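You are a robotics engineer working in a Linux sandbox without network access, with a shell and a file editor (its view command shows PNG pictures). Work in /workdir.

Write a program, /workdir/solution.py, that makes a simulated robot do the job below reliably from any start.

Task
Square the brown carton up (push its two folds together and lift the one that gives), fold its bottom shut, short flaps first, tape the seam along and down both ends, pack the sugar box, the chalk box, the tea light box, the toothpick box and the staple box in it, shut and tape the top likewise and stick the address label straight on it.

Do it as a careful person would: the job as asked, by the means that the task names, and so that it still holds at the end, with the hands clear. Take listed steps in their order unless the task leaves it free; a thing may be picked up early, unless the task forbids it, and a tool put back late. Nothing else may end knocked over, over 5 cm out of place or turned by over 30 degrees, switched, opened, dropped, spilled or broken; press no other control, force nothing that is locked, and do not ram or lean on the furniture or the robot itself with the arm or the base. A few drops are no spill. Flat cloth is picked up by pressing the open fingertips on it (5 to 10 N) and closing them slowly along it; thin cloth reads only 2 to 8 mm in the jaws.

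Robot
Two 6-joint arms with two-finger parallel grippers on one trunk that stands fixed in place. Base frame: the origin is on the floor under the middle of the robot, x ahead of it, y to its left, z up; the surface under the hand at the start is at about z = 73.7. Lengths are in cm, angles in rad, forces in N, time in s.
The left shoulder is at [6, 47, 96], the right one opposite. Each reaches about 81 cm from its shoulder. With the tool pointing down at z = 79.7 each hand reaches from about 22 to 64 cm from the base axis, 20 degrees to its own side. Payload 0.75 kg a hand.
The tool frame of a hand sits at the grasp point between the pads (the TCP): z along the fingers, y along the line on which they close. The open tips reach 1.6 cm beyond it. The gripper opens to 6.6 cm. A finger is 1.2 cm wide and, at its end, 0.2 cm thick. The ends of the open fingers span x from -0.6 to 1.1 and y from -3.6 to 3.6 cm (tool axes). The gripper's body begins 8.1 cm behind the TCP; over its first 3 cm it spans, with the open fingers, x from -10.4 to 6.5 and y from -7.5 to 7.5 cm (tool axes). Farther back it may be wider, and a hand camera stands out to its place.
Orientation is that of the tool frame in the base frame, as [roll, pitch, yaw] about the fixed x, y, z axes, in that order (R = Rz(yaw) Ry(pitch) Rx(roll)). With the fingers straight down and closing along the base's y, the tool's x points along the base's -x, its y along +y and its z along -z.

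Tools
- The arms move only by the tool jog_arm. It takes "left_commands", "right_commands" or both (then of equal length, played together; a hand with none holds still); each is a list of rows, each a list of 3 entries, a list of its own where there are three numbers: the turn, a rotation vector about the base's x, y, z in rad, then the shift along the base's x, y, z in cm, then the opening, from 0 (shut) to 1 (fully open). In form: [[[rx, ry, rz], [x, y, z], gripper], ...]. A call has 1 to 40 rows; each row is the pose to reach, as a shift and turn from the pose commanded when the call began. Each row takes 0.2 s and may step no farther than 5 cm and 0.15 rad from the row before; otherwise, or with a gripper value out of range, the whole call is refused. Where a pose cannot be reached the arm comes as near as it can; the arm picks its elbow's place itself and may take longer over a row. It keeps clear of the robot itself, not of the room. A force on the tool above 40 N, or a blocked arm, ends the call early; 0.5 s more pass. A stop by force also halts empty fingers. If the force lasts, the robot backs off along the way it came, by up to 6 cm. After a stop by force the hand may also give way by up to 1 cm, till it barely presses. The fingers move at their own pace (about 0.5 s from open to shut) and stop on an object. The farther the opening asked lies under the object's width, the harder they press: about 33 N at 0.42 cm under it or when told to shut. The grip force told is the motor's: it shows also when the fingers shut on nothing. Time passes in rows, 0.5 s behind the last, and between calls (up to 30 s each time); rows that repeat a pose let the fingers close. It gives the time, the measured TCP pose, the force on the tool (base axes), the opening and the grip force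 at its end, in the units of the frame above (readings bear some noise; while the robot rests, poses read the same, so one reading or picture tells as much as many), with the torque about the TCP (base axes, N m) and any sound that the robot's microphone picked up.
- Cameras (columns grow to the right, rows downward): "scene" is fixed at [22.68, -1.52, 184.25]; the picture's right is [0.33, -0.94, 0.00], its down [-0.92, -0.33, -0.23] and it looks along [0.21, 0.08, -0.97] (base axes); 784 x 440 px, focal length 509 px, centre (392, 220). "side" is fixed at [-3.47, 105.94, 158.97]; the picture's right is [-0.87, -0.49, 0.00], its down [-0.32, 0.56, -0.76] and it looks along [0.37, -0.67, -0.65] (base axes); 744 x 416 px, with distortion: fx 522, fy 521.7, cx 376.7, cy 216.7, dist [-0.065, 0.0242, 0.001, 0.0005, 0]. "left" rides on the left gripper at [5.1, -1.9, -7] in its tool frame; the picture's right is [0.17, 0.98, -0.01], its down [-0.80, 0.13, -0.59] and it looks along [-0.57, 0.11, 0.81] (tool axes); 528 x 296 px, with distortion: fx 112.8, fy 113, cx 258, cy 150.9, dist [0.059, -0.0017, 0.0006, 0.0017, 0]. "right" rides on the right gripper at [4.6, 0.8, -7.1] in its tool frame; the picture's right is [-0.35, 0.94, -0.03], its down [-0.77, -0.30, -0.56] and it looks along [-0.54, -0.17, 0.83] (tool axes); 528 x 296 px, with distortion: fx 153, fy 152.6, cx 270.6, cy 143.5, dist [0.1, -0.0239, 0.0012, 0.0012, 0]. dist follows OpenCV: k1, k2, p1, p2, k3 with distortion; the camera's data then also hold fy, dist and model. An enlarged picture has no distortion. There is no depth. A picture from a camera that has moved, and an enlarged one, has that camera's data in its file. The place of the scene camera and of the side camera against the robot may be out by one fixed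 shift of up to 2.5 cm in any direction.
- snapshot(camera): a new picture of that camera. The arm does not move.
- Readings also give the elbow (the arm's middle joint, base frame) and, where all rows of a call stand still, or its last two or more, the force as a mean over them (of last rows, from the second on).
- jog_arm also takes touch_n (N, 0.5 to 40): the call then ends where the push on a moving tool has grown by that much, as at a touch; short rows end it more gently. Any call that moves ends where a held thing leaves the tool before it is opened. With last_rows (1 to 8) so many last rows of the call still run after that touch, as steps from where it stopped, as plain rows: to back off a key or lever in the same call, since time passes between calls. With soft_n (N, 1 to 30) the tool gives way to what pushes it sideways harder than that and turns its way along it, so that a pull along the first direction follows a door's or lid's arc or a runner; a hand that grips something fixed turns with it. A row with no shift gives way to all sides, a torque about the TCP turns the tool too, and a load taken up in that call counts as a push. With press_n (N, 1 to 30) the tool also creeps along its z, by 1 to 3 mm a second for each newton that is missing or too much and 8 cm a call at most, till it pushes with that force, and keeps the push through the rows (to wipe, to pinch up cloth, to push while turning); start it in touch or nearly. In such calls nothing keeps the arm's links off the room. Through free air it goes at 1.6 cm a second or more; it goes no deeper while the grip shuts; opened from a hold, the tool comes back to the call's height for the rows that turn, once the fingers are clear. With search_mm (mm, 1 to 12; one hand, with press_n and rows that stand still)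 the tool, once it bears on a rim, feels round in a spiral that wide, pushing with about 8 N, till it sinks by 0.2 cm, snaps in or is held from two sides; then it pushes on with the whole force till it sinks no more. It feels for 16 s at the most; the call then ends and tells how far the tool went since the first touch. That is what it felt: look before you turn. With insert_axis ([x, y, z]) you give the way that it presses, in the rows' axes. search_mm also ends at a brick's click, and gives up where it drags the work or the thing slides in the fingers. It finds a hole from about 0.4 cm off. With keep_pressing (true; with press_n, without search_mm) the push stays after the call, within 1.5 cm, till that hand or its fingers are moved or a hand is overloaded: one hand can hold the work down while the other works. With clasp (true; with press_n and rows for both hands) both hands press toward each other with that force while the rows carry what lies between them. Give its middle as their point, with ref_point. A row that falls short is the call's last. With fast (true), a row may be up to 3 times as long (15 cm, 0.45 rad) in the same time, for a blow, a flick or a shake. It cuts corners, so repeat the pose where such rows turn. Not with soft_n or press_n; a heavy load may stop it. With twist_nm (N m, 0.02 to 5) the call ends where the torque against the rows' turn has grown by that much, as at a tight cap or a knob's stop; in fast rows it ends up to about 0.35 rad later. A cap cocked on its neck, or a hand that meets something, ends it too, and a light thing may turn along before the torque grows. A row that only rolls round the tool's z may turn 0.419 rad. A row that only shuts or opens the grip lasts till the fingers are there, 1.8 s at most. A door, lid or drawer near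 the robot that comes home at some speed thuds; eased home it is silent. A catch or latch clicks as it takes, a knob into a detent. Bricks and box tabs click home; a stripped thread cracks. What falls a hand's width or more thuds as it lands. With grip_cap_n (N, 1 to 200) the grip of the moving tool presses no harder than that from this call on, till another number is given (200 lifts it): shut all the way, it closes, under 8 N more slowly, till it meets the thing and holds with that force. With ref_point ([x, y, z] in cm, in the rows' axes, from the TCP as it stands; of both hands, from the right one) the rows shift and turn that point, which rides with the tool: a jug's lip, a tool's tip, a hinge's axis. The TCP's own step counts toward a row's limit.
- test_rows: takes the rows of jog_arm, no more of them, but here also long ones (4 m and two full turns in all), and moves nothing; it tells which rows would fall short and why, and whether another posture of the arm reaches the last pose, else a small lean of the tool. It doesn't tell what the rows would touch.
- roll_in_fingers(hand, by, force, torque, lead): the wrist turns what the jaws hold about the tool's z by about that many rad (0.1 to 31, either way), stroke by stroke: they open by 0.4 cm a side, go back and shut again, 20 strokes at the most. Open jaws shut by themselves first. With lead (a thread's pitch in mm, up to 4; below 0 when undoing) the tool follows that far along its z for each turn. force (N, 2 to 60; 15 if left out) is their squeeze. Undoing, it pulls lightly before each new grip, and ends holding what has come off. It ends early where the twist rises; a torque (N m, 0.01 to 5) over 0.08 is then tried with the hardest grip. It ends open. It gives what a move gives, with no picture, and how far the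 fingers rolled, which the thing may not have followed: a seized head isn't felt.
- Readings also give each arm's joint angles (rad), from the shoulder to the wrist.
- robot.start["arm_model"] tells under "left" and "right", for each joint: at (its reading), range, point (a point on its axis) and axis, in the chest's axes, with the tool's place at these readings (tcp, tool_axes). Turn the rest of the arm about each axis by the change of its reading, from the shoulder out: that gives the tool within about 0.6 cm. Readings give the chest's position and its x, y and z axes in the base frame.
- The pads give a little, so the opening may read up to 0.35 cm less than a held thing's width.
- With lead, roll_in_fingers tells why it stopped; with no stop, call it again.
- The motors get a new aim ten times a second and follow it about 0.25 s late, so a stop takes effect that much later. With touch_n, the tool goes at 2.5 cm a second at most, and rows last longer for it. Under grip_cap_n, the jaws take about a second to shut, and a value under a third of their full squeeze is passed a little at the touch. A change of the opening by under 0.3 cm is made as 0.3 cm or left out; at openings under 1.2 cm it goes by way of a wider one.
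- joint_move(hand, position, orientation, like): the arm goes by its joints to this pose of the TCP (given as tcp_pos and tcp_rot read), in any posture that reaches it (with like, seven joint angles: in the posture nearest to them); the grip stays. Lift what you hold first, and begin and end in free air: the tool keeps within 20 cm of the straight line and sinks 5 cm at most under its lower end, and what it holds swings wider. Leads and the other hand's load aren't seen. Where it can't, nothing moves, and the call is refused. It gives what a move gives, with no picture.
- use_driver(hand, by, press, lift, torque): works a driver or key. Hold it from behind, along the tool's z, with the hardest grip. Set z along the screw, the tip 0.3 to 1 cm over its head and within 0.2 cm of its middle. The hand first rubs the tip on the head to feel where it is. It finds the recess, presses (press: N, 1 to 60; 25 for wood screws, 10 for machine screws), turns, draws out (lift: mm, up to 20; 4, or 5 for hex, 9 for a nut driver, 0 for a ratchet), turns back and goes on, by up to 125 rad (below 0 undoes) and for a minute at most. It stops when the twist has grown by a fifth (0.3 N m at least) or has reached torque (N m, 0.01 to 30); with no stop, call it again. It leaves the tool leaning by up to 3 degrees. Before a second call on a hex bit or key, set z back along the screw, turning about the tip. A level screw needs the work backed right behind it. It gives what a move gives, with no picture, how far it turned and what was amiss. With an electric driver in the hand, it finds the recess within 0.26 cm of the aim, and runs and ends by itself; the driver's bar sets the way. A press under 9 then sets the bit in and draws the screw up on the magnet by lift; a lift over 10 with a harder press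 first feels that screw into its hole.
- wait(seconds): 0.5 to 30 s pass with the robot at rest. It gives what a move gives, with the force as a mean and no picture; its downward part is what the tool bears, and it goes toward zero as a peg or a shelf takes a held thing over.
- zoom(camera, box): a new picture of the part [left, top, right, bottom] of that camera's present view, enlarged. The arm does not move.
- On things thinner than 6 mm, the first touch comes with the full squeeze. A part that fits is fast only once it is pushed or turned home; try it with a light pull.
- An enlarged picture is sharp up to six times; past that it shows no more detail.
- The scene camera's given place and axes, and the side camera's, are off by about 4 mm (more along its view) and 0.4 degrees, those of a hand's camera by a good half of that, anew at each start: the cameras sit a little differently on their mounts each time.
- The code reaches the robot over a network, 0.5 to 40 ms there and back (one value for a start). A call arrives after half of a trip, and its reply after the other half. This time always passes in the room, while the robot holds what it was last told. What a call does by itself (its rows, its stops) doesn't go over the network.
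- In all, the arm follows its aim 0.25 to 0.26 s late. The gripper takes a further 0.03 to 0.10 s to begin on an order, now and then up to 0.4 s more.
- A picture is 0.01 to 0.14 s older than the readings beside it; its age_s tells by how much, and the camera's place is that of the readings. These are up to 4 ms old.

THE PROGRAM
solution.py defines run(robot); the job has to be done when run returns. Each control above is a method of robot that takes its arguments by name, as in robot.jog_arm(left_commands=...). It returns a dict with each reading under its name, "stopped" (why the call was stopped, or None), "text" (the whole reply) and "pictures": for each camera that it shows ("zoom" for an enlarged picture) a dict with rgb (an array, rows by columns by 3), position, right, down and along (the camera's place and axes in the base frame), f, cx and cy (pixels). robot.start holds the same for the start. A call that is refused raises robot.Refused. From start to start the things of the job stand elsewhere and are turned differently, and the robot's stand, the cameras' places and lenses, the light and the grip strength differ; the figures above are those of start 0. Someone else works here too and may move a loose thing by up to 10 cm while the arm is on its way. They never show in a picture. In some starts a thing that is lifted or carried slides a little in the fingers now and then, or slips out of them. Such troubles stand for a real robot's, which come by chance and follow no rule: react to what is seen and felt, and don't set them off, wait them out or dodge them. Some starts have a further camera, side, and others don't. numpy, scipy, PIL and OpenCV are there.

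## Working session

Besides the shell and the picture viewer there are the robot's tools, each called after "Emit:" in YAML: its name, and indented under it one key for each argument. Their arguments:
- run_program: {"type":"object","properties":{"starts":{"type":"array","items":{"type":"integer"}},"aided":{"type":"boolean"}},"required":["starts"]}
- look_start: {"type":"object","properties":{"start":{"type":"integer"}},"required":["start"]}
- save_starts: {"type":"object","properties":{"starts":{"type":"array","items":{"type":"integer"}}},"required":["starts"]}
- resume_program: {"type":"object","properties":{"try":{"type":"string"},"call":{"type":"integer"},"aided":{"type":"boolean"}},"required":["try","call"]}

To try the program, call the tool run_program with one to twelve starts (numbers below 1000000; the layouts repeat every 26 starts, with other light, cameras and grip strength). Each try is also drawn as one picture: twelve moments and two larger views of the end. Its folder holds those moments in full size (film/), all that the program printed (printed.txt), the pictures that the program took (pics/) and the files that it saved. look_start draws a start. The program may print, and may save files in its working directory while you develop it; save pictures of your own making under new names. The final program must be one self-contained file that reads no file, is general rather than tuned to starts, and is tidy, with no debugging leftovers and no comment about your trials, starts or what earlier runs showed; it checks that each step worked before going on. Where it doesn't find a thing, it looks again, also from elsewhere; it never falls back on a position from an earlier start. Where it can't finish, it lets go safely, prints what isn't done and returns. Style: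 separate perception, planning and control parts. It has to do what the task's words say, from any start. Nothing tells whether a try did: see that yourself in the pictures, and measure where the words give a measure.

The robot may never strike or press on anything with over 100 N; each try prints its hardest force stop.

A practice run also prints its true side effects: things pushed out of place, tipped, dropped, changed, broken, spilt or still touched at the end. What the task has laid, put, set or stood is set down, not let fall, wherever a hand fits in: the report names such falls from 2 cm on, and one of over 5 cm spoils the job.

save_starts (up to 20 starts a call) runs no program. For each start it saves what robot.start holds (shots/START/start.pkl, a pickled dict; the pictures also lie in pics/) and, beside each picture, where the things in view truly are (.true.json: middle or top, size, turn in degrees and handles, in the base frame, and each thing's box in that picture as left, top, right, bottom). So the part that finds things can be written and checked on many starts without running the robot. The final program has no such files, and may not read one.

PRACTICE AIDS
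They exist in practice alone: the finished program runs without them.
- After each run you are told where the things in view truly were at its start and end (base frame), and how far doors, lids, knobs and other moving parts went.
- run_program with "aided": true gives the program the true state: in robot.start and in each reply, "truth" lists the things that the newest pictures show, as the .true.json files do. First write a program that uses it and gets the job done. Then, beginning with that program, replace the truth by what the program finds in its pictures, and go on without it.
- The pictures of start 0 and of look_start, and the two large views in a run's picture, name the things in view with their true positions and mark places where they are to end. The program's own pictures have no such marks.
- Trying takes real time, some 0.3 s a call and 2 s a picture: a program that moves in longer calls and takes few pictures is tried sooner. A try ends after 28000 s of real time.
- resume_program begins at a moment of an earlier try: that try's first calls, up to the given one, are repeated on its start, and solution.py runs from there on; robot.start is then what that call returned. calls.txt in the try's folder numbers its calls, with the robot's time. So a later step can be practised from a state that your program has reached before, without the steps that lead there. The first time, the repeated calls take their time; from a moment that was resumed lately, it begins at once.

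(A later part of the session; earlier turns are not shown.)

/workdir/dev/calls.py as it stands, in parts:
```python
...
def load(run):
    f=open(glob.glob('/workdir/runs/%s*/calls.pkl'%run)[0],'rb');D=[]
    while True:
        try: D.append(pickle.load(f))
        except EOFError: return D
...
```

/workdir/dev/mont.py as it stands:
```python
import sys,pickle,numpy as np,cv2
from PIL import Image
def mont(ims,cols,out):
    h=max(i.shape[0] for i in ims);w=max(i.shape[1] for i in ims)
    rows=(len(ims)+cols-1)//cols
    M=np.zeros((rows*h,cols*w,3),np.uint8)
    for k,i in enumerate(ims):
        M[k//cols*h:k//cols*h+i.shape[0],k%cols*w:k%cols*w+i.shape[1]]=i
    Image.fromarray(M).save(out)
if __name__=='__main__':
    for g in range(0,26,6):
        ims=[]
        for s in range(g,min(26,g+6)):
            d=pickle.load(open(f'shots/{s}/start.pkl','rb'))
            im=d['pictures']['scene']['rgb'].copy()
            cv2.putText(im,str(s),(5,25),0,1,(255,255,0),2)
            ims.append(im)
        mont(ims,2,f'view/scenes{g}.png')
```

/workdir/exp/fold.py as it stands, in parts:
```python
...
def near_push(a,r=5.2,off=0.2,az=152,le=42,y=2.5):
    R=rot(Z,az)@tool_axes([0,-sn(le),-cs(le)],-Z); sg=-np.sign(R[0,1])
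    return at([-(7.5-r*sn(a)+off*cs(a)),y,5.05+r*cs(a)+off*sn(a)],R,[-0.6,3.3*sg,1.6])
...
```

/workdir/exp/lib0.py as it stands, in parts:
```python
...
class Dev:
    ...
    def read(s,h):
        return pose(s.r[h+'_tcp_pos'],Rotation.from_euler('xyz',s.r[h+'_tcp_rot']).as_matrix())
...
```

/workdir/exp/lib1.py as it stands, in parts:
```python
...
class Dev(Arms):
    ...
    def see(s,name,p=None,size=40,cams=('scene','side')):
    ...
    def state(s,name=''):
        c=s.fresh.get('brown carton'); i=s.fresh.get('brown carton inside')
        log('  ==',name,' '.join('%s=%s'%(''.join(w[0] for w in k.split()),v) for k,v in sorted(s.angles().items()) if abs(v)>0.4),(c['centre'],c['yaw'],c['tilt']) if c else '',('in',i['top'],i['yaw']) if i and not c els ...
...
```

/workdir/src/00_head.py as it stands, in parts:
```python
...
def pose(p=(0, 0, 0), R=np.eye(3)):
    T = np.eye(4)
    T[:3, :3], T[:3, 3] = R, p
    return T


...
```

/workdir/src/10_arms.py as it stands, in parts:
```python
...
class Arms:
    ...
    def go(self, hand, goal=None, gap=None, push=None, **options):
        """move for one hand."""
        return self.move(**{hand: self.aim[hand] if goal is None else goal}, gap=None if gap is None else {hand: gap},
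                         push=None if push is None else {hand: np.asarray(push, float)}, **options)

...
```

```bash
cd /workdir && cat exp/lib1.py exp/turn.py exp/fold.py exp/gun.py exp/e21.py
```

```text
import pickle, os
from PIL import Image
np.set_printoptions(precision=2, suppress=True, linewidth=160)
LOG=open('log.txt','a')
def log(*a):
    print(*a,file=LOG,flush=True)
SIDE={'left':1,'right':-1}
class Dev(Arms):
    def __init__(s,robot,ck=None):
        s.robot=robot; s.n=0; s.truth={}
        if ck:
            import glob
            s.__dict__.update(pickle.load(open(glob.glob('/workdir/runs/%s*/**/ck_%d.pkl'%ck,recursive=True)[0],'rb')))
        else:
            Arms.__init__(s,robot); s.note(robot.start)
            s.cams={k:{a:b for a,b in v.items() if a!='rgb'}|{'shape':v['rgb'].shape} for k,v in robot.start['pictures'].items()}
            s.t0=dict(s.truth); s.k=0; s.v={}
    def ck(s,name=None):
        d={k:v for k,v in s.__dict__.items() if k!='robot'}
        d['reading']={k:v for k,v in s.reading.items() if k!='pictures'}
        os.makedirs('ck',exist_ok=True); pickle.dump(d,open('ck/ck_%d.pkl'%s.n,'wb'))
        if name: log('CK',name,s.n)
    def move(s,*a,**k):
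        r=Arms.move(s,*a,**k); s.ck(); return r
    def note(s,r):
        s.fresh={t['name']:t for t in r.get('truth',[])}
        s.truth.update(s.fresh)
    def raw(s,name,**k):
        r=getattr(s.robot,name)(**k); s.n+=1; s.note(r); return r
    def call(s,name,**k):
        r=s.reading=s.raw(name,**k)
        hs=[h for h in HANDS if h+'_commands' in k]
        pickle.dump(dict(n=s.n,hs=hs,aim=dict(s.aim),sent=dict(s.sent),push=dict(s.push),drag=dict(s.drag),trim=dict(s.trim),r={a:b for a,b in r.items() if a not in('pictures','truth')}),open('calls.pkl','ab'))
        for h in hs:
            log('#%d'%s.n,h[0],s.tip(h).round(1),'e',s.tip(h)-apply(s.aim[h],TIP),'%.1f'%np.degrees(np.linalg.norm(rotvec(s.pose(h)[:3,:3]@s.aim[h][:3,:3].T))),'F',np.round(r[h+'_force']).astype(int),'o',r[h+'_opening'])
        ex=[l for l in r['text'].split('\n') if not l.startswith(('clock','left_','right_','chest','left joints','right joints','stops so far','stopped in'))]
        if ex or r['stopped']: log('   ',(r['stopped'] or '')[:90],ex)
    def see(s,name,p=None,size=40,cams=('scene','side')):
        for c in cams:
            if c not in s.cams: continue
            if p is None or c in HANDS: r=s.raw('snapshot',camera=c); pic=r['pictures'][c]
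            else:
                C=s.cams[c]; d=np.asarray(p)-C['position']; z=d@C['along']
                u,v=C['cx']+C['f']*d@C['right']/z,C['cy']+C['f']*d@C['down']/z; h=C['f']*size/z/2
                H,W=C['shape'][:2]
                r=s.raw('zoom',camera=c,box=[int(max(0,u-h)),int(max(0,v-h)),int(min(W,u+h)),int(min(H,v+h))]); pic=r['pictures']['zoom']
            s.k+=1; im=pic['rgb']
            pickle.dump((pic,{k:v for k,v in s.reading.items() if k!='pictures'},s.fresh),open('v%03d_%s_%s.pkl'%(s.k,name,c),'wb'))
            if p is not None and c not in HANDS: m=(im.shape[1]-520)//2; im=im[:,m:m+520]
            Image.fromarray(im).save('v%03d_%s_%s.png'%(s.k,name,c))
        s.state(name); s.ck()
    def state(s,name=''):
        c=s.fresh.get('brown carton'); i=s.fresh.get('brown carton inside')
        log('  ==',name,' '.join('%s=%s'%(''.join(w[0] for w in k.split()),v) for k,v in sorted(s.angles().items()) if abs(v)>0.4),(c['centre'],c['yaw'],c['tilt']) if c else '',('in',i['top'],i['yaw']) if i and not c else '')
    def angles(s):
        return {n.replace('brown carton ','').replace(' flap',''):t['now'] for n,t in s.fresh.items() if 'now' in t}
def flat_frame(d):
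    i=d.truth['brown carton inside'];a=np.radians(i['yaw']);u=np.array([np.cos(a),np.sin(a),0]);v=np.cross(Z,u)
    c=np.array(i['top'])+4.45*v+7.5*u; c[2]=[t for k,t in d.t0.items() if k.endswith('box')][0]['foot_top_z'][0]
    return pose(c,np.column_stack([v,-u,Z]))

def run(robot):
    import traceback
    try: main(robot)
    except Exception: log(traceback.format_exc()[-700:])
def flap_grip(h,pitch,splay=0,back=0,x=3):
    s=SIDE[h]; R=tool_axes([-sn(pitch),0,-cs(pitch)],X)
    return pose([0,s*10.5,4.65],rot(X,-s*splay))@at(np.array([x,s*0.2,4.8])-back*R[:,2],R)
def reach(d,h,path):
    m=posture_margin(h,[blend(d.aim[h],path[0],s) for s in np.linspace(0,1,12)]+path,d.joints(h)); log(h,'margin %.2f'%m,'%.2f'%best_posture(h,path)[0])
    if m<0.05: d.swing(h,path[0],path[1:])
def both(f): return {h:f(h) for h in HANDS}
def stand(d,C0,foot=12.65,pitch=38,splay=15):
    z=C0[2,3]; C1=pose([35,0,z]); C2=pose([37,0,z+foot],rot(Z,-45))
    K=lambda ph,up:blend(C0,C1,ph/90)@pose([0,0,7.9*cs(ph)+foot*sn(ph)+up],rot(Y,ph-90))
    turn=both(lambda h:[K(ph,2)@flap_grip(h,pitch,splay*ph/90) for ph in range(0,91,15)])
    d.move(**both(lambda h:pose(10*Z)@d.aim[h]))
    pre=both(lambda h:K(0,0)@flap_grip(h,pitch,0,7))
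    out=both(lambda h:pose(C0[:3,1]*SIDE[h]*10+8*Z)@pre[h])
    for h in HANDS: reach(d,h,[out[h],pre[h]]+turn[h])
    d.move(**both(lambda h:[out[h],pre[h]]),gap=both(lambda h:4.5))
    d.move(**both(lambda h:K(0,0)@flap_grip(h,pitch)),speed=6); d.state()
    d.move(gap=both(lambda h:0),hold=4)
    d.move(**turn,speed=8)
    K1=K(90,0.5)
    d.move(**both(lambda h:K1@flap_grip(h,pitch,splay)),speed=3); d.state()
    d.move(gap=both(lambda h:3.5),hold=3)
    G=lambda h,up=0:pose(up*Z)@flap_grip(h,-15,5,x=1)
    d.move(**both(lambda h:K1@G(h)),speed=6); d.state()
    d.move(gap=both(lambda h:0),hold=4)
    d.move(**both(lambda h:[blend(K1,pose(0.5*Z)@C2,s)@G(h,u) for s,u in ((0,1.5),(.33,1.5),(.66,1.5),(1,1.5),(1,0.2))]),speed=8); d.state()
    d.move(gap=both(lambda h:3),hold=3)
    d.move(**both(lambda h:C2@G(h,4.5)),speed=6); d.state('stood')
def carton(d):
    c=d.truth['brown carton']; R=rot(Z,c['yaw']+90)
    return pose(c['centre'],R)@pose([7.7,0,0])
def short_push(h,a,r=5.0,off=0.4):
    s=SIDE[h]; R=rot(Y,np.interp(a,[40,100],[-18,0]))@rot(X,-s*np.interp(a,[0,40,90,135],[12,20,20,6]))@tool_axes(-Z,[cs(35),s*sn(35),0])
    return at([0,s*(10.5-r*sn(a)+off*cs(a)),4.65+r*cs(a)+off*sn(a)],R)
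def fold_short(d,K):
    P=lambda h,a,up=0:K@pose(up*Z)@short_push(h,a)
    d.move(**both(lambda h:[P(h,-20,4.5),P(h,-20)]),gap=both(lambda h:0),speed=8)
    for seq in ((0,20,40),(60,80,100),(120,140)):
        a=seq[-1]; d.move(**both(lambda h:[P(h,a) for a in seq]),push=both(lambda h:-3*(SIDE[h]*cs(a)*K[:3,1]+sn(a)*Z)),speed=8); d.state(a)
    d.raw('wait',seconds=4)
    d.move(**both(lambda h:[P(h,a) for a in (120,90)]),push=both(lambda h:0*Z),speed=8)
    d.move(**both(lambda h:[P(h,60),P(h,20,5)]),speed=8); d.state('back'); d.ck('short')
def far_grip(a,back=0,up=0):
    R=tool_axes([0,cs(15),-sn(15)],-Z)
    return pose([7.5,0,5.05+up],rot(Y,-a))@at([0.2,-7.8-back,5.8],R)
def near_push(a,r=5.2,off=0.2,az=152,le=42,y=2.5):
    R=rot(Z,az)@tool_axes([0,-sn(le),-cs(le)],-Z); sg=-np.sign(R[0,1])
    return at([-(7.5-r*sn(a)+off*cs(a)),y,5.05+r*cs(a)+off*sn(a)],R,[-0.6,3.3*sg,1.6])
def fold_long(d,K):
    see=lambda n:d.see(n,K[:3,3]+5*Z,40,('side',))
    G=lambda *a:K@far_grip(*a)
    S=lambda up:K@at([-0.8,-0.95,3.3+up],rot(X,-16)@tool_axes(-Z,X))
    d.shift('right',-8*K[:3,1]); reach(d,'right',[G(0,8,4),G(0),G(20),G(40),G(60),G(80)])
    d.move([S(10),S(8)],[G(0,8,4),G(0,5)],gap={'left':6.6,'right':5})
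    d.go('right',G(0),speed=6); d.go('right',gap=0,hold=3)
    d.go('left',S(0),speed=6); see('span')
    d.go('right',[G(a) for a in (15,30,45)],speed=5); d.state()
    d.move([S(4),S(10)],[G(45),G(68)],speed=6); d.go('right',G(80)); d.state(); d.ck('far')
    fold_near(d,K)
def fold_near(d,K0):
    K=d.v['K']=K0 if hasattr(d.robot,'fake') else carton(d)
    see=lambda n:d.see(n,K[:3,3]+5*Z,40,('side',))
    P=lambda a,up=0:K@pose(up*Z)@near_push(a)
    G=lambda *a:K0@far_grip(*a)
    reach(d,'left',[P(-18,5),P(90)])
    d.go('left',[P(-18,5),P(-18)]); see('near')
    for seq in ((0,20),(40,55),(68,80)):
        a=seq[-1]; N=6; x=K[:3,0]
        d.move([P(a) for a in seq],push={'left':N*(cs(a)*x-sn(a)*Z),'right':-N*cs(a)*x},speed=5)
        d.state(a)
    see('80')
    d.move(gap={'right':1.5},push={'left':-9*Z,'right':0*Z},hold=2); d.state()
    d.go('right',G(78,6),speed=5); d.state()
    d.go('left',[P(85),P(90,-0.4)],speed=3,push=-18*Z); d.see('held',K[:3,3]+5*Z,60,('scene',))
GUN_MID=np.array([9.35,1.75,0]); ROLLER=np.array([23.55,-3.35,0])
def gun_pose(t,R0):
    def res(x):
        R=Rotation.from_rotvec(x[:3]).as_matrix()@R0; p=x[3:]
        yaw=np.degrees(np.arctan2(R[1,0],R[0,0])); h=np.hypot(R[0,0],R[1,0])
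        ext=np.abs(R[2])@[30.7,12.5,5.8]
        return np.r_[p-t['handles'][0],p+R@GUN_MID-t['centre'],((yaw-t['yaw']+180)%360-180)*0.1*h*(h>0.4),0.1*(np.degrees(np.arccos(R[2,2]))-t['tilt']),0.7*(ext-np.diff(t['foot_top_z'])),x[:3]*0.05]
    x=optimize.least_squares(res,np.r_[0,0,0,t['handles'][0]]).x
    return pose(x[3:],Rotation.from_rotvec(x[:3]).as_matrix()@R0)
def gun_in_hand(d,keep=True):
    T=d.pose('right')
    if hasattr(d.robot,'fake') or 'red tape gun' not in d.fresh: log('  no gun truth'); return
    G=gun_pose(d.fresh['red tape gun'],(T@d.v['H'])[:3,:3]); H=inv(T)@G; Q=inv(carton(d))@G
    if keep: d.v['H']=H
    log('  gun in hand',H[:3,3].round(1),'e',H[:3,0],'rollerK',apply(Q,ROLLER).round(1),'eK',Q[:3,0],'wK',Q[:3,2])
def gun_at(roller,lean,yaw=0):
    return at(roller,rot(Z,yaw)@rot(X,lean)@np.column_stack([-Z,Y,X]),ROLLER)
def pick_gun(d,along=3.0):
    g=d.v['g']=d.truth['red tape gun']
    ax=rot(Z,g['yaw'])@X; R=tool_axes(-Z+0.4*ax,ax); p=np.array(g['handles'][0])+ax*along
    d.shift('right',[0,-14,5]); reach(d,'right',[pose(p+[0,-8,20],R),pose(p,R)])
    d.go('right',[pose(p+[0,0,12],R),pose(p+[0,0,6],R)],gap=5.3)
    d.go('right',pose(p+[0,0,0.2],R),speed=6)
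    d.go('right',gap=0,hold=4)
    d.burden['right']=(3.0,np.array([0,0,10.])); d.v['H']=pose([0,0,-along+0.6],np.column_stack([Z,Y,-X]))
    d.go('right',[pose(p+ax*20.5*(1-cs(a))+Z*20.5*sn(a),R) for a in (15,30,45,60,72)],speed=8)
    d.shift('right',Z*5,hold=3); gun_in_hand(d)
def main(robot):
    d=Dev(robot,('021',29)); z=d.v['F'][2,3]; fake=hasattr(robot,'fake')
    c=d.truth['brown carton']
    stand(d,pose(c['centre'][:2]+[z],rot(Z,c['yaw']+90))@pose([0,-1.0,0])); d.ck('stood')
    now=lambda:pose([37,0,z+12.65],rot(Z,-45)) if fake else carton(d)
    fold_short(d,now()); fold_long(d,now()); d.ck('held')
    if fake:
        d.shift('right',[0,-8,5]); d.burden['right']=(3,TIP); d.v['H']=pose([0,0,0.6],rot(Y,-30)@np.column_stack([Z,Y,-X]))@pose([-3,0,0])
        W=lambda *a:now()@gun_at(*a)@inv(d.v['H'])
        d.swing('right',W([0,14,1],30)); print(d.n)
        for p,l in (([0,12,1],30),([0,12,6.6],30),([0,8,6.6],30)): d.go('right',W(p,l)); print(d.joints('right'))
```

```bash
cd /workdir; cat dev/geo.py dev/dry.py dev/x.sh dev/l.sh dev/v.py
```

```text
import numpy as np
from scipy.spatial import cKDTree
def box(x,y,z,s=0.9):
    ax=[np.linspace(a,b,max(2,int(abs(b-a)/s)+2)) for a,b in (x,y,z)]
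    P=np.stack(np.meshgrid(*ax,indexing='ij'),-1); m=np.ones(P.shape[:3],bool); m[1:-1,1:-1,1:-1]=0
    return P[m]
def hand_parts(h,gap):
    f=[]
    for z in np.linspace(1.6,-7.6,12):
        w=np.interp(z,[-7.6,-5.2,1.6],[2,2.75,0.85]); t=np.interp(z,[-5.2,1.6],[2.5,0.25]); c=np.interp(z,[-5.2,1.6],[0,.25])
        for s in (1,-1): f.append(box((c-w,c+w),(s*gap/2,s*(gap/2+t)),(z,z)))
    cy=-1.5 if h=='left' else 1.4
    return dict(finger=np.vstack(f),rail=np.vstack([box((-1.8,1.8),(-7.5,7.5),(-10,-7.6)),box((-3.2,3.2),(-4,4),(-10,-7.6))]),
      motor=box((-3.5,1.5),(-2.5,2.5),(-14,-10)),bracket=box((-10.6,-3.5),(-2.4,2.4),(-14,-10)),
      cam=np.vstack([box((3.9,6.1),(cy-1.1,cy+1.1),(-8.8,-6.7)),np.linspace([5,cy,-8],[1.5,0,-12],8)]),wrist=box((-3,3),(-3,3),(-22.5,-14)))
def cyl(c,r,w):
    return np.array([[c[0]+q*np.cos(a),c[1]+q*np.sin(a),z] for a in np.linspace(0,6.28,int(8*r)+6) for q,z in [(r,z) for z in np.linspace(-w,w,6)]+[(r/2,w),(r/2,-w)]])
GUN=dict(handle=box((-6,6),(-1.1,1.1),(-1.6,1.6)),roll=cyl((14.1,2.75),5.25,2.7),roller=cyl((23.55,-3.35),1.15,2.7),plate=np.vstack([np.linspace([5,-1.5,-2.8],[23.5,-4.3,-2.8],20),np.linspace([14,2,-2.8],[23,-1,-2.8],10)]))
def arm(G,h,T,q,gap,H=None):
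    o={k:G['apply'](T,P) for k,P in hand_parts(h,gap).items()}
    _,e,w=G['forward'](h,q); d=G['unit'](w-e); a=G['unit'](np.cross(d,[0,0,1.001])); b=np.cross(d,a)
    o['forearm']=np.array([e+d*s+3*(a*np.cos(t)+b*np.sin(t)) for s in np.linspace(0,30,25) for t in np.linspace(0,6.28,12)])
    if H is not None: o.update({k:G['apply'](T@H,P) for k,P in GUN.items()})
    return o
def near(A,B):
    nb=np.concatenate([[k]*len(P) for k,P in B.items()]); tr=cKDTree(np.vstack(list(B.values()))); best=(9,'','')
    for k,P in A.items():
        d,i=tr.query(P,distance_upper_bound=best[0]); j=d.argmin()
        if d[j]<best[0]: best=(round(float(d[j]),1),k,str(nb[i[j]]))
    return best
def room(A,z):
    t=min((round(float(P[:,2].min()-z),1),k,'table') for k,P in A.items() if k not in ('finger',*GUN))
    p=min((round(float(np.maximum(P[:,0]-20,P[:,2]-83.5).min()),1),k,'platform') for k,P in A.items())
    return min(t,p)
#!/usr/bin/env python3
"""dry.py [start] : run solution.py against a kinematic fake robot (no physics)"""
import sys,os,runpy,pickle,json,shutil,numpy as np
from scipy.spatial.transform import Rotation
sys.path.insert(0,'/workdir/dev'); import geo
shutil.rmtree('/tmp/dry',ignore_errors=True); os.makedirs('/tmp/dry'); os.chdir('/tmp/dry')
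M=runpy.run_path('/workdir/solution.py'); G=M['run'].__globals__
k=int(sys.argv[1]) if len(sys.argv)>1 else 8
class Fake:
    Refused=RuntimeError; fake=True
    def __init__(s):
        s.start=pickle.load(open('/workdir/shots/%d/start.pkl'%k,'rb'))
        t=json.load(open('/workdir/shots/%d/pics/000_scene.true.json'%k)); s.start['truth']=[v for v in t.values() if isinstance(v,list)][0]
    def reply(s,**new):
        r=dict(s.d.reading); r.update(new,text='',stopped=None,truth=list(s.d.truth.values())); return r
    def put(s,h,T,q): return {h+'_tcp_pos':T[:3,3],h+'_tcp_rot':Rotation.from_matrix(T[:3,:3]).as_euler('xyz'),h+'_joint angles':np.insert(q*G['MIRROR'][h],2,0)}
    def jog_arm(s,**k):
        new={}; tr={h:[(s.d.aim[h],s.d.joints(h))] for h in G['HANDS']}
        for h in G['HANDS']:
            if h+'_commands' not in k: continue
            rows=k[h+'_commands']; S=s.d.sent[h]; R0=Rotation.from_rotvec(rows[-1][0]).as_matrix().T@S[:3,:3]; p0=S[:3,3]-rows[-1][1]; q=s.d.joints(h); worst=(9,None)
            for r in rows:
                T=G['pose'](p0+r[1],Rotation.from_rotvec(r[0]).as_matrix()@R0); m=G['posture_margin'](h,[T],q); q1=G['inverse'](h,T,q); q=q if q1 is None else q1
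                if m<worst[0]: worst=(m,q)
            if worst[0]<0.03: print('DRY call',s.d.n+1,h,'margin %.2f'%worst[0],worst[1].round(2))
            new.update(s.put(h,s.d.aim[h],G['inverse'](h,s.d.aim[h],q)))
            tr[h]=[(T,G['inverse'](h,T)) for T in s.paths[h]]
        out={}
        n=max(map(len,tr.values()))
        for i in sorted({*range(0,n,2),n-1}):
            A={h:geo.arm(G,h,*t[min(i,len(t)-1)],s.d.gap[h],s.d.v['H'] if h=='right' and s.d.burden[h][0]>2 else None) for h,t in tr.items()}
            for key,c in (('arms',geo.near(A['left'],A['right'])),*((h,geo.room(A[h],73.2)) for h in A)): out[key]=min(out.get(key,(99,)),c+(i,))
        for key,c in out.items():
            if c[0]<(3.5 if key=='arms' else 1.5): print('DRY call',s.d.n+1,key,*c,'/',n)
        return s.reply(**new)
    def joint_move(s,hand,position,orientation,like):
        print('DRY swing',s.d.n+1,hand)
        return s.reply(**{hand+'_tcp_pos':position,hand+'_tcp_rot':orientation,hand+'_joint angles':like})
    def snapshot(s,camera): return s.reply(pictures={camera:s.start['pictures'][camera]})
    def zoom(s,camera,box): return s.reply(pictures={'zoom':s.start['pictures'][camera]})
    def wait(s,seconds): return s.reply()
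f=Fake(); init=G['Dev'].__init__
def ini(d,*a,**k): f.d=d; init(d,*a,**k)
G['Dev'].__init__=ini; cm=G['Arms'].commands; f.paths={}
def com(d,h,path,*a): f.paths[h]=path; return cm(d,h,path,*a)
G['Arms'].commands=com
M['run'](f)
t=open('log.txt').read()
print('DRY ok' if 'File "' not in t else t[t.index('File "'):][-500:])
#!/bin/bash
# x.sh expfiles : build a dev solution.py and dry-run it
cd /workdir; cat src/00_head.py src/10_arms.py exp/lib1.py "$@" > solution.py; python3 dev/dry.py
#!/bin/bash
cd /workdir; d=$(ls -d runs/* | tail -1); echo $d; cat $d/log.txt | cut -c1-${1:-260}
#!/usr/bin/env python3
"""v.py [run] pat... : montage of pictures of a run -> view/a.png"""
import sys,glob,os,numpy as np,cv2
from PIL import Image
sys.path.insert(0,os.path.dirname(__file__))
from mont import mont
a=sys.argv[1:]
if os.path.exists("/workdir/view/a.png"): os.remove("/workdir/view/a.png")
cols=2;sc=1.0;gam=1.0;out='a'
run=sorted(glob.glob('/workdir/runs/*'))[-1]
pats=[]
for x in a:
    if x.startswith('c='): cols=int(x[2:])
    elif x.startswith('s='): sc=float(x[2:])
    elif x.startswith('g='): gam=float(x[2:])
    elif x.startswith('o='): out=x[2:]
    elif x.startswith('r='): run=glob.glob('/workdir/runs/%03d_*'%int(x[2:]))[0]
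    else: pats.append((run,x))
ims=[]
for run,p in pats:
    fs=sorted(glob.glob(run+'/'+p+'.png'))+sorted(glob.glob(run+'/'+p+'.jpg')) or sorted(glob.glob(run+'/pics/'+p+'*.png'))
    for f in fs:
        im=np.array(Image.open(f).convert('RGB'))
        if gam!=1: im=(255*(im/255.)**gam).astype(np.uint8)
        if sc!=1: im=cv2.resize(im,None,fx=sc,fy=sc,interpolation=cv2.INTER_AREA if sc<1 else cv2.INTER_CUBIC)
        im=np.ascontiguousarray(im)
        cv2.putText(im,os.path.basename(f)[:-4],(3,14),0,0.45,(255,255,0),1)
        ims.append(im)
if ims: mont(ims,min(cols,len(ims)),'/workdir/view/%s.png'%out)
print(run,len(ims))
```

```bash
cd /workdir && cat exp/sq.py exp/e14.py; python3 dev/v.py r=39 c=3 s=0.7 g=0.7 'v*'; python3 - <<'E'
import json
t=json.load(open('shots/8/pics/000_scene.true.json'))
for k,v in t.items():
    if isinstance(v,list):
        for x in v: print(x)
    else: print(k,v)
E
```

```text
cs=lambda th:np.cos(np.radians(th)); sn=lambda th:np.sin(np.radians(th))
OFF={'left':TIP,'right':TIP+[0,-3.3,0]}
def ctip(d,h): return apply(d.pose(h),OFF[h])
def waist(d,h,cm):
    S=SHOULDER[h]; a=-SIDE[h]*cm/(d.tip(h)[0]-S[0])
    return pose(S,rz(a))@pose(-S)@d.aim[h]
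def touch_folds(d,zr=0.85):
    F=d.v['F']=flat_frame(d); Fy=F[:3,1]
    H=lambda h,y,z:F@at([0 if h=='left' else 1.8,y,z],rot(X,-27 if h=='left' else 15)@tool_axes(-Z,X),OFF[h])
    for h in ('right','left'): d.swing(h,H(h,SIDE[h]*18.9,10))
    d.move(**{h:H(h,SIDE[h]*18.9,0.6) for h in HANDS},gap={'left':0},hold=1)
    z0={}
    for _ in range(8):
        todo=[h for h in HANDS if h not in z0]
        if not todo: break
        d.move(**{h:pose(-0.35*Z)@d.aim[h] for h in todo})
        for h in todo:
            if d.reading[h+'_force'][2]>7: z0[h]=ctip(d,h)[2]
    log('z0',{h:z-F[2,3] for h,z in z0.items()})
    want=z0['right']+zr
    d.move(H('left',18.9,z0['left']-F[2,3]-0.2),H('right',-18.9,want-F[2,3]-0.35),speed=2)
    for _ in range(10):
        e=want-ctip(d,'right')[2]
        if e<0.06: break
        d.shift('right',Z*max(0.1,0.7*e))
    d.drag['right']*=0
    d.go('right',waist(d,'right',2.6),speed=2)
    log('heights',{h:ctip(d,h)[2]-z0[h] for h in HANDS})
    d.v['A']={h:at(ctip(d,h),H(h,0,0)[:3,:3],OFF[h]) for h in HANDS}
def folds(d,th,be):
    F=d.v['F'];A=d.v['A'];Fy=F[:3,1];o={}
    for h,(y,z) in (('left',(21*cs(be)-21,21*sn(be)-0.15)),('right',(15-15*cs(th-be),15*sn(th-be)-0.52))):
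        t=np.clip(3.5*z-3,0,48) if h=='left' else be+np.clip(z-4,0,5)
        o[h]=at(apply(A[h],OFF[h])+Fy*y+Z*z,rot(F[:3,0],-SIDE[h]*t)@A[h][:3,:3],OFF[h])
    return o
def squeeze(d,ths,f,beta,speed=4):
    P=[folds(d,th,beta(th)) for th in ths]; u=unit(apply(P[-1]['right'],OFF['right'])-apply(P[-1]['left'],TIP))
    d.move(**{h:[p[h] for p in P] for h in HANDS},push={'left':u*f,'right':-u*f},speed=speed); d.state('%d'%ths[-1])
def run(robot):
    d=Dev(robot); touch_folds(d); d.ck('touch'); F=d.v['F']
    beta=lambda th:max(0,(th-25)*0.6)
    see=lambda n:d.see(n,apply(F,[0,0,12]),50,('side',))
    squeeze(d,[2],6,beta); squeeze(d,[6],18,beta); squeeze(d,[14,22],18,beta,3); squeeze(d,[30],4,beta)
    if d.truth['brown carton left wall']['now']<10: return
    squeeze(d,[40,50,60],2,beta); see('60')
    squeeze(d,[70,80,90],1,beta); see('90'); d.ck('90')
    squeeze(d,[100,110,120],1,beta); see('120'); d.ck('120')
    squeeze(d,[130,140,150],1,beta); see('150'); d.ck('150')
    beta=lambda th:15+(th-100)*1.2
    squeeze(d,[140,130,120],0.5,beta); see('120')
    squeeze(d,[110,100],0,beta); see('100')
    d.move(**{h:pose(F[:3,1]*SIDE[h]*6)@d.aim[h] for h in HANDS},speed=3,hold=3); see('free'); d.ck('free')
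/workdir/runs/039_start8 3
time_s 0.0
{'name': 'brown carton', 'centre': [35.6, 12.9, 73.4], 'size': [21.0, 10.1, 0.4], 'yaw': -95.0, 'tilt': 0, 'foot_top_z': [73.2, 73.5]}
{'name': 'sugar box', 'centre': [36.2, 35.0, 75.0], 'size': [10.5, 5.0, 3.6], 'yaw': 71.0, 'tilt': 0, 'foot_top_z': [73.2, 76.8], 'box': [288, 282, 322, 311]}
{'name': 'brown carton inside', 'top': [31.1, 13.2, 81.0], 'size': [19.8, 13.8], 'yaw': -95.0}
{'name': 'chalk box', 'centre': [64.1, 14.6, 74.3], 'size': [8.8, 5.2, 2.2], 'yaw': -6.0, 'tilt': 0, 'foot_top_z': [73.2, 75.4], 'box': [310, 143, 341, 183]}
{'name': 'tea light box', 'centre': [54.4, 24.1, 74.9], 'size': [8.2, 4.2, 3.4], 'yaw': -22.0, 'tilt': 0, 'foot_top_z': [73.2, 76.6], 'box': [296, 192, 317, 230]}
{'name': 'toothpick box', 'centre': [67.4, 27.3, 74.9], 'size': [7.0, 4.8, 3.4], 'yaw': 80.0, 'tilt': 0, 'foot_top_z': [73.2, 76.6], 'box': [256, 158, 290, 188]}
{'name': 'staple box', 'centre': [48.9, 48.4, 74.5], 'size': [6.6, 4.0, 2.6], 'yaw': 83.0, 'tilt': 0, 'foot_top_z': [73.2, 75.8], 'box': [206, 263, 236, 290]}
{'name': 'address label', 'centre': [35.0, -40.8, 80.7], 'size': [7.6, 11.4, 0.0], 'yaw': -79.0, 'tilt': 0, 'foot_top_z': [80.6, 80.8], 'box': [556, 127, 611, 176]}
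{'name': 'brown carton back bottom flap', 'centre': [25.5, -1.4, 74.3], 'handles': [[22.3, -4.5, 74.3]], 'moves': 'turns', 'axis': [-0.08, -1.0, 0.0], 'pivot': [29.4, -1.7, 74.3], 'now': 0.0, 'shut_open': [90.0, 0.0], 'box': [411, 237, 503, 298]}
{'name': 'brown carton back wall', 'centre': [34.4, -2.1, 74.3], 'moves': 'turns', 'axis': [-1.0, 0.08, 0.0], 'pivot': [33.6, -12.6, 74.1], 'now': 178.0, 'shut_open': [90.0, 0.0], 'box': [392, 213, 491, 270]}
{'name': 'brown carton front bottom flap', 'centre': [26.7, 13.6, 73.4], 'handles': [[24.0, 17.2, 73.4]], 'moves': 'turns', 'axis': [0.08, 1.0, 0.0], 'pivot': [30.5, 13.3, 73.4], 'now': 0.0, 'shut_open': [90.0, 0.0], 'box': [364, 270, 445, 324]}
{'name': 'brown carton back top flap', 'centre': [43.3, -2.8, 74.3], 'handles': [[46.2, -3.0, 74.3]], 'moves': 'turns', 'axis': [0.08, 1.0, 0.0], 'pivot': [39.4, -2.5, 74.3], 'now': 0.0, 'shut_open': [90.0, 0.0], 'box': [382, 184, 437, 231]}
{'name': 'brown carton left bottom flap', 'centre': [27.3, 16.5, 74.0], 'handles': [[24.2, 14.4, 74.1]], 'moves': 'turns', 'axis': [-0.08, -1.0, 0.03], 'pivot': [31.2, 16.2, 74.0], 'now': 0.0, 'shut_open': [90.0, 0.0], 'box': [351, 269, 421, 323]}
{'name': 'brown carton left wall', 'centre': [35.8, 15.9, 74.0], 'moves': 'turns', 'axis': [-1.0, 0.08, 0.0], 'pivot': [35.2, 8.4, 74.1], 'now': 2.0, 'shut_open': [90.0, 0.0], 'box': [335, 233, 409, 294]}
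{'name': 'brown carton front top flap', 'centre': [44.4, 12.2, 73.4], 'handles': [[47.4, 11.9, 73.4]], 'moves': 'turns', 'axis': [-0.08, -1.0, 0.0], 'pivot': [40.6, 12.5, 73.4], 'now': 0.0, 'shut_open': [90.0, 0.0], 'box': [325, 206, 394, 232]}
{'name': 'brown carton left top flap', 'centre': [44.3, 15.2, 74.0], 'handles': [[47.2, 15.0, 74.0]], 'moves': 'turns', 'axis': [0.08, 1.0, -0.03], 'pivot': [40.5, 15.5, 74.0], 'now': 0.0, 'shut_open': [90.0, 0.0], 'box': [325, 207, 392, 257]}
```

View /workdir/view/a.png

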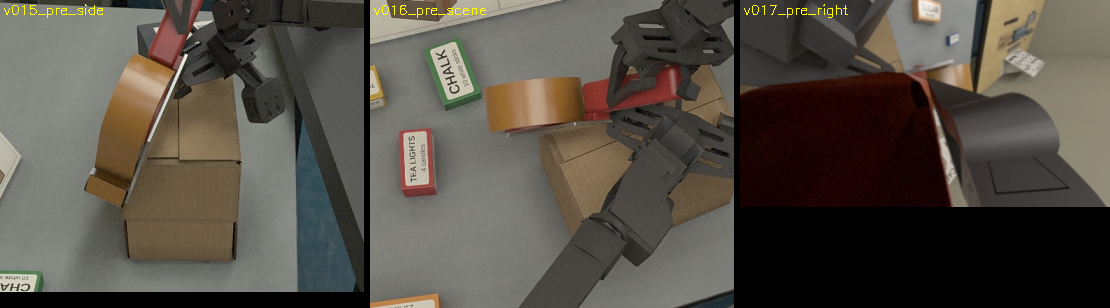

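```bash
cd /workdir && python3 - <<'E'
s=open('exp/fold.py').read()
s=s.replace("P=lambda a,up=0:K@pose(up*Z)@near_push(a)\n","P=lambda a,up=0,le=10:K@pose(up*Z)@near_push(a,le=le)\n")
s=s.replace("speed=3,push=-18*Z); d.see(","speed=3,push=-18*Z); d.state()\n    d.go('right',pose(6*Z+8*K[:3,0])@G(40,8)); d.go('left',[P(90,-0.4,le) for le in (20,30,42)],speed=5); d.see(")
open('exp/fold.py','w').write(s)
E
dev/x.sh exp/sq.py exp/turn.py exp/fold.py exp/gun.py exp/e21.py
```

```text
DRY call 32 left 1.1 cam platform 5 / 6
DRY call 32 right 1.1 cam platform 5 / 6
DRY call 33 left 1.1 cam platform 0 / 5
DRY call 33 right 1.1 cam platform 0 / 5
DRY call 44 arms 2.9 rail rail 5 / 6
DRY call 45 arms 1.7 rail rail 2 / 4
DRY call 47 arms 1.7 rail rail 0 / 4
DRY swing 50 right
DRY call 56 arms 3.2 finger finger 8 / 9
DRY call 57 arms 3.3 finger finger 0 / 9
DRY swing 59 left
DRY call 72 right margin -0.29 [ 0.56 -0.68  2.67 -3.34  0.24 -0.53]
DRY swing 73 right
73
[0.81 0.57 0.88 0.55 1.21 1.38]
[0.81 0.66 0.53 0.52 1.44 1.52]
DRY call 76 arms 1.9 cam plate 1 / 2
[0.81 0.42 0.94 0.54 1.29 1.43]
DRY ok
```

Emit:
resume_program:
  try: "021_start8"
  call: 29
  aided: true

```text
start 8: the program ran to its end; ended at 117 s after 43 calls; force stops 0; side effects: branch carton front bottom is still touched; picture: runs/040_start8/film.png
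truly, at the start (base frame, cm): brown carton middle [35.6, 12.9, 73.4], turned -95.0 degrees; sugar box middle [36.2, 35.0, 75.0], turned 71.0 degrees; brown carton inside top [31.1, 13.2, 81.0], turned -95.0 degrees; chalk box middle [64.1, 14.6, 74.3], turned -6.0 degrees; tea light box middle [54.4, 24.1, 74.9], turned -22.0 degrees; toothpick box middle [67.4, 27.3, 74.9], turned 80.0 degrees; staple box middle [48.9, 48.4, 74.5], turned 83.0 degrees; address label middle [35.0, -40.8, 80.7], turned -79.0 degrees; brown carton back bottom flap middle [25.5, -1.4, 74.3], turned to 0.0 degrees (shut 90.0, open 0.0); brown carton back wall middle [34.4, -2.1, 74.3], turned to 178.0 degrees (shut 90.0, open 0.0); brown carton front bottom flap middle [26.7, 13.6, 73.4], turned to 0.0 degrees (shut 90.0, open 0.0); brown carton back top flap middle [43.3, -2.8, 74.3], turned to 0.0 degrees (shut 90.0, open 0.0); brown carton left bottom flap middle [27.3, 16.5, 74.0], turned to 0.0 degrees (shut 90.0, open 0.0); brown carton left wall middle [35.8, 15.9, 74.0], turned to 2.0 degrees (shut 90.0, open 0.0); brown carton front top flap middle [44.4, 12.2, 73.4], turned to 0.0 degrees (shut 90.0, open 0.0); brown carton left top flap middle [44.3, 15.2, 74.0], turned to 0.0 degrees (shut 90.0, open 0.0)
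truly, at the end (base frame, cm): brown carton middle [36.4, 2.8, 85.8], turned -157.0 degrees; sugar box middle [36.2, 35.0, 75.0], turned 71.0 degrees; brown carton inside top [39.3, -4.3, 90.3], turned -157.0 degrees; chalk box middle [64.1, 14.6, 74.3], turned -6.0 degrees; tea light box middle [54.4, 24.1, 74.9], turned -22.0 degrees; toothpick box middle [67.4, 27.3, 74.9], turned 80.0 degrees; staple box middle [48.9, 48.4, 74.5], turned 83.0 degrees; address label middle [35.0, -40.8, 80.7], turned -79.0 degrees; brown carton front bottom flap middle [36.4, 2.8, 94.7], turned to 0.1 degrees (shut 90.0, open 0.0); brown carton left bottom flap middle [45.3, -1.7, 90.9], turned to 83.9 degrees (shut 90.0, open 0.0); brown carton back bottom flap middle [40.6, -9.2, 93.6], turned to 44.1 degrees (shut 90.0, open 0.0); brown carton right bottom flap middle [32.7, -7.2, 90.6], turned to 88.6 degrees (shut 90.0, open 0.0); brown carton left wall middle [48.9, -0.4, 85.8], turned to 87.4 degrees (shut 90.0, open 0.0); brown carton back wall middle [41.7, -11.7, 85.8], turned to 92.6 degrees (shut 90.0, open 0.0); brown carton right wall middle [29.2, -8.5, 85.8], turned to 87.4 degrees (shut 90.0, open 0.0); brown carton front top flap middle [36.4, 2.8, 76.9], turned to -0.8 degrees (shut 90.0, open 0.0)
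truly, parts that move: brown carton back bottom flap turns from 90 (shut) to 0 (open) degrees: 0 at the start, -4.6 to 78.4 on the way, 44.1 at the end; brown carton back wall turns from 90 (shut) to 0 (open) degrees: 178 at the start, 87.6 to 178 on the way, 92.6 at the end; brown carton front bottom flap turns from 90 (shut) to 0 (open) degrees: 0 at the start, -3.1 to 8.1 on the way, 0.1 at the end; brown carton back top flap turns from 90 (shut) to 0 (open) degrees: 0 at the start, 0 to 1.2 on the way, 1.2 at the end; brown carton left bottom flap turns from 90 (shut) to 0 (open) degrees: 0 at the start, -15.5 to 130.5 on the way, 83.9 at the end; brown carton left wall turns from 90 (shut) to 0 (open) degrees: 2 at the start, 2 to 92.4 on the way, 87.4 at the end; brown carton front top flap turns from 90 (shut) to 0 (open) degrees: 0 at the start, -1.7 to 0.8 on the way, -0.8 at the end; brown carton left top flap turns from 90 (shut) to 0 (open) degrees: 0 at the start, 0 to 0 on the way, 0 at the end
```

```bash
cd /workdir && dev/l.sh 170 | grep -v '^#' ; python3 dev/v.py c=4 s=0.6 g=0.7 'v*'
```

```text
runs/040_start8
left margin 0.23 0.23
right margin 0.23 0.23
  ==  bw=96.1 lw=83.9 rw=83.9 ([36.7, 13.8, 73.4], -96.0, 0) 
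  ==  bw=91.5 lb=-15.5 lw=88.5 rb=-12.9 rw=88.5 ([28.1, -0.7, 85.8], -88.0, 90) 
  ==  bw=92.9 lb=-2.8 lw=87.1 rb=-1.4 rw=87.1 ([28.2, -0.3, 85.8], -87.0, 90) 
  ==  bw=93.2 lb=-5.9 lw=86.8 rb=-3.0 rw=86.8 ([32.4, 4.2, 85.9], -132.0, 89) 
  == stood bw=93.7 lb=-2.2 lw=86.3 rb=-1.2 rw=86.3 ([32.5, 4.2, 85.8], -132.0, 90) 
CK stood 41
  == 40 bb=-4.6 bw=101.6 fb=-3.1 lb=26.5 lw=78.4 rb=32.2 rw=78.4 ([33.6, 5.4, 85.8], -133.0, 90) 
  == 100 bb=-1.5 bw=92.6 fb=-1.5 lb=91.8 lw=87.4 rb=89.2 rw=87.4 ([33.1, 5.4, 85.8], -134.0, 90) 
  == 140 bw=92.7 fb=-1.5 lb=129.8 lw=87.3 rb=145.2 rw=87.3 ([33.1, 5.2, 85.8], -134.0, 90) 
  == back bb=-1.5 bw=92.6 fb=-1.5 lb=75.9 lw=87.4 rb=91.8 rw=87.4 ([33.1, 4.9, 85.8], -134.0, 90) 
CK short 48
right margin -3.09 0.13
  == span bw=92.6 fb=-1.6 ft=0.8 lb=83.8 lw=87.4 rb=87.3 rw=87.4 ([33.6, 5.2, 85.8], -136.0, 90) 
  ==  bb=41.3 bw=92.2 fb=-0.9 ft=0.8 lb=84.2 lw=87.8 rb=88.3 rw=87.8 ([33.6, 5.2, 85.8], -136.0, 90) 
  ==  bb=77.7 bt=1.2 bw=92.6 fb=-1.0 lb=88.4 rb=89.4 rw=87.4 ([33.6, 5.3, 85.8], -136.0, 90) 
CK far 58
left margin -0.06 0.41
  == near bb=78.1 bw=92.6 fb=-0.6 lb=88.4 lw=87.4 rb=89.4 rw=87.4 ([33.4, 5.5, 85.8], -136.0, 89) 
  == 20 bb=77.9 bw=91.3 fb=6.9 lb=88.7 lw=88.7 rb=89.2 rw=88.7 ([34.0, 5.4, 85.8], -141.0, 90) 
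  == 55 bb=78.4 bw=87.6 fb=8.1 lb=89.4 lw=92.4 rb=88.5 rw=92.4 ([36.0, 4.3, 85.8], -153.0, 90) 
  == 80 bb=78.2 bw=87.6 fb=4.0 lb=89.4 lw=92.4 rb=88.4 rw=92.4 ([37.3, 3.5, 85.8], -156.0, 90) 
  == 80 bb=78.2 bw=87.6 fb=3.9 lb=89.4 lw=92.4 rb=88.4 rw=92.4 ([37.3, 3.5, 85.8], -156.0, 90) 
  ==  bb=70.3 bw=87.6 fb=3.2 lb=89.4 lw=92.4 rb=88.4 rw=92.4 ([37.4, 3.6, 85.8], -156.0, 90) 
  ==  bb=63.9 bw=92.1 fb=1.5 ft=-1.7 lb=87.0 lw=87.9 rb=89.0 rw=87.9 ([35.7, 2.4, 87.1], -157.0, 90) 
  ==  bb=44.4 bw=92.5 fb=1.4 ft=-1.2 lb=84.0 lw=87.5 rb=88.5 rw=87.5 ([36.5, 2.8, 85.8], -157.0, 90) 
  == held bb=44.1 bw=92.6 ft=-0.8 lb=83.9 lw=87.4 rb=88.6 rw=87.4 ([36.4, 2.8, 85.8], -157.0, 90) 
CK held 71
     ['right hand out of reach, approached as far as the arm can: row 4 (row 4: joint 4 at its end (1 is at the shoulder); short by 1.0 cm and 0.0 rad)']
 None else goal}, gap=None if gap is None else {hand: gap},
           ~~~~~~~~~^^^^^^^^^^^^^^^^^^^^^^^^^^^^^^^^^^^^^^^^^^^^^^^^^^^^^^^^^^^^^^^^^^^^^^^^^^^^^^^^^^^^^^^^^^^^^^
                     push=None if push is None else {hand: np.asarray(push, float)}, **options)
                     ^^^^^^^^^^^^^^^^^^^^^^^^^^^^^^^^^^^^^^^^^^^^^^^^^^^^^^^^^^^^^^^^^^^^^^^^^^
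  File "solution.py", line 297, in move
    r=Arms.move(s,*a,**k); s.ck(); return r
  File "solution.py", line 229, in move
    return self.play(plans, options)
           ~~~~~~~~~^^^^^^^^^^^^^^^^
  File "solution.py", line 246, in play
    raise Halt("an arm fell short of its pose")
<run_path>.Halt: an arm fell short of its pose

/workdir/runs/040_start8 4
```

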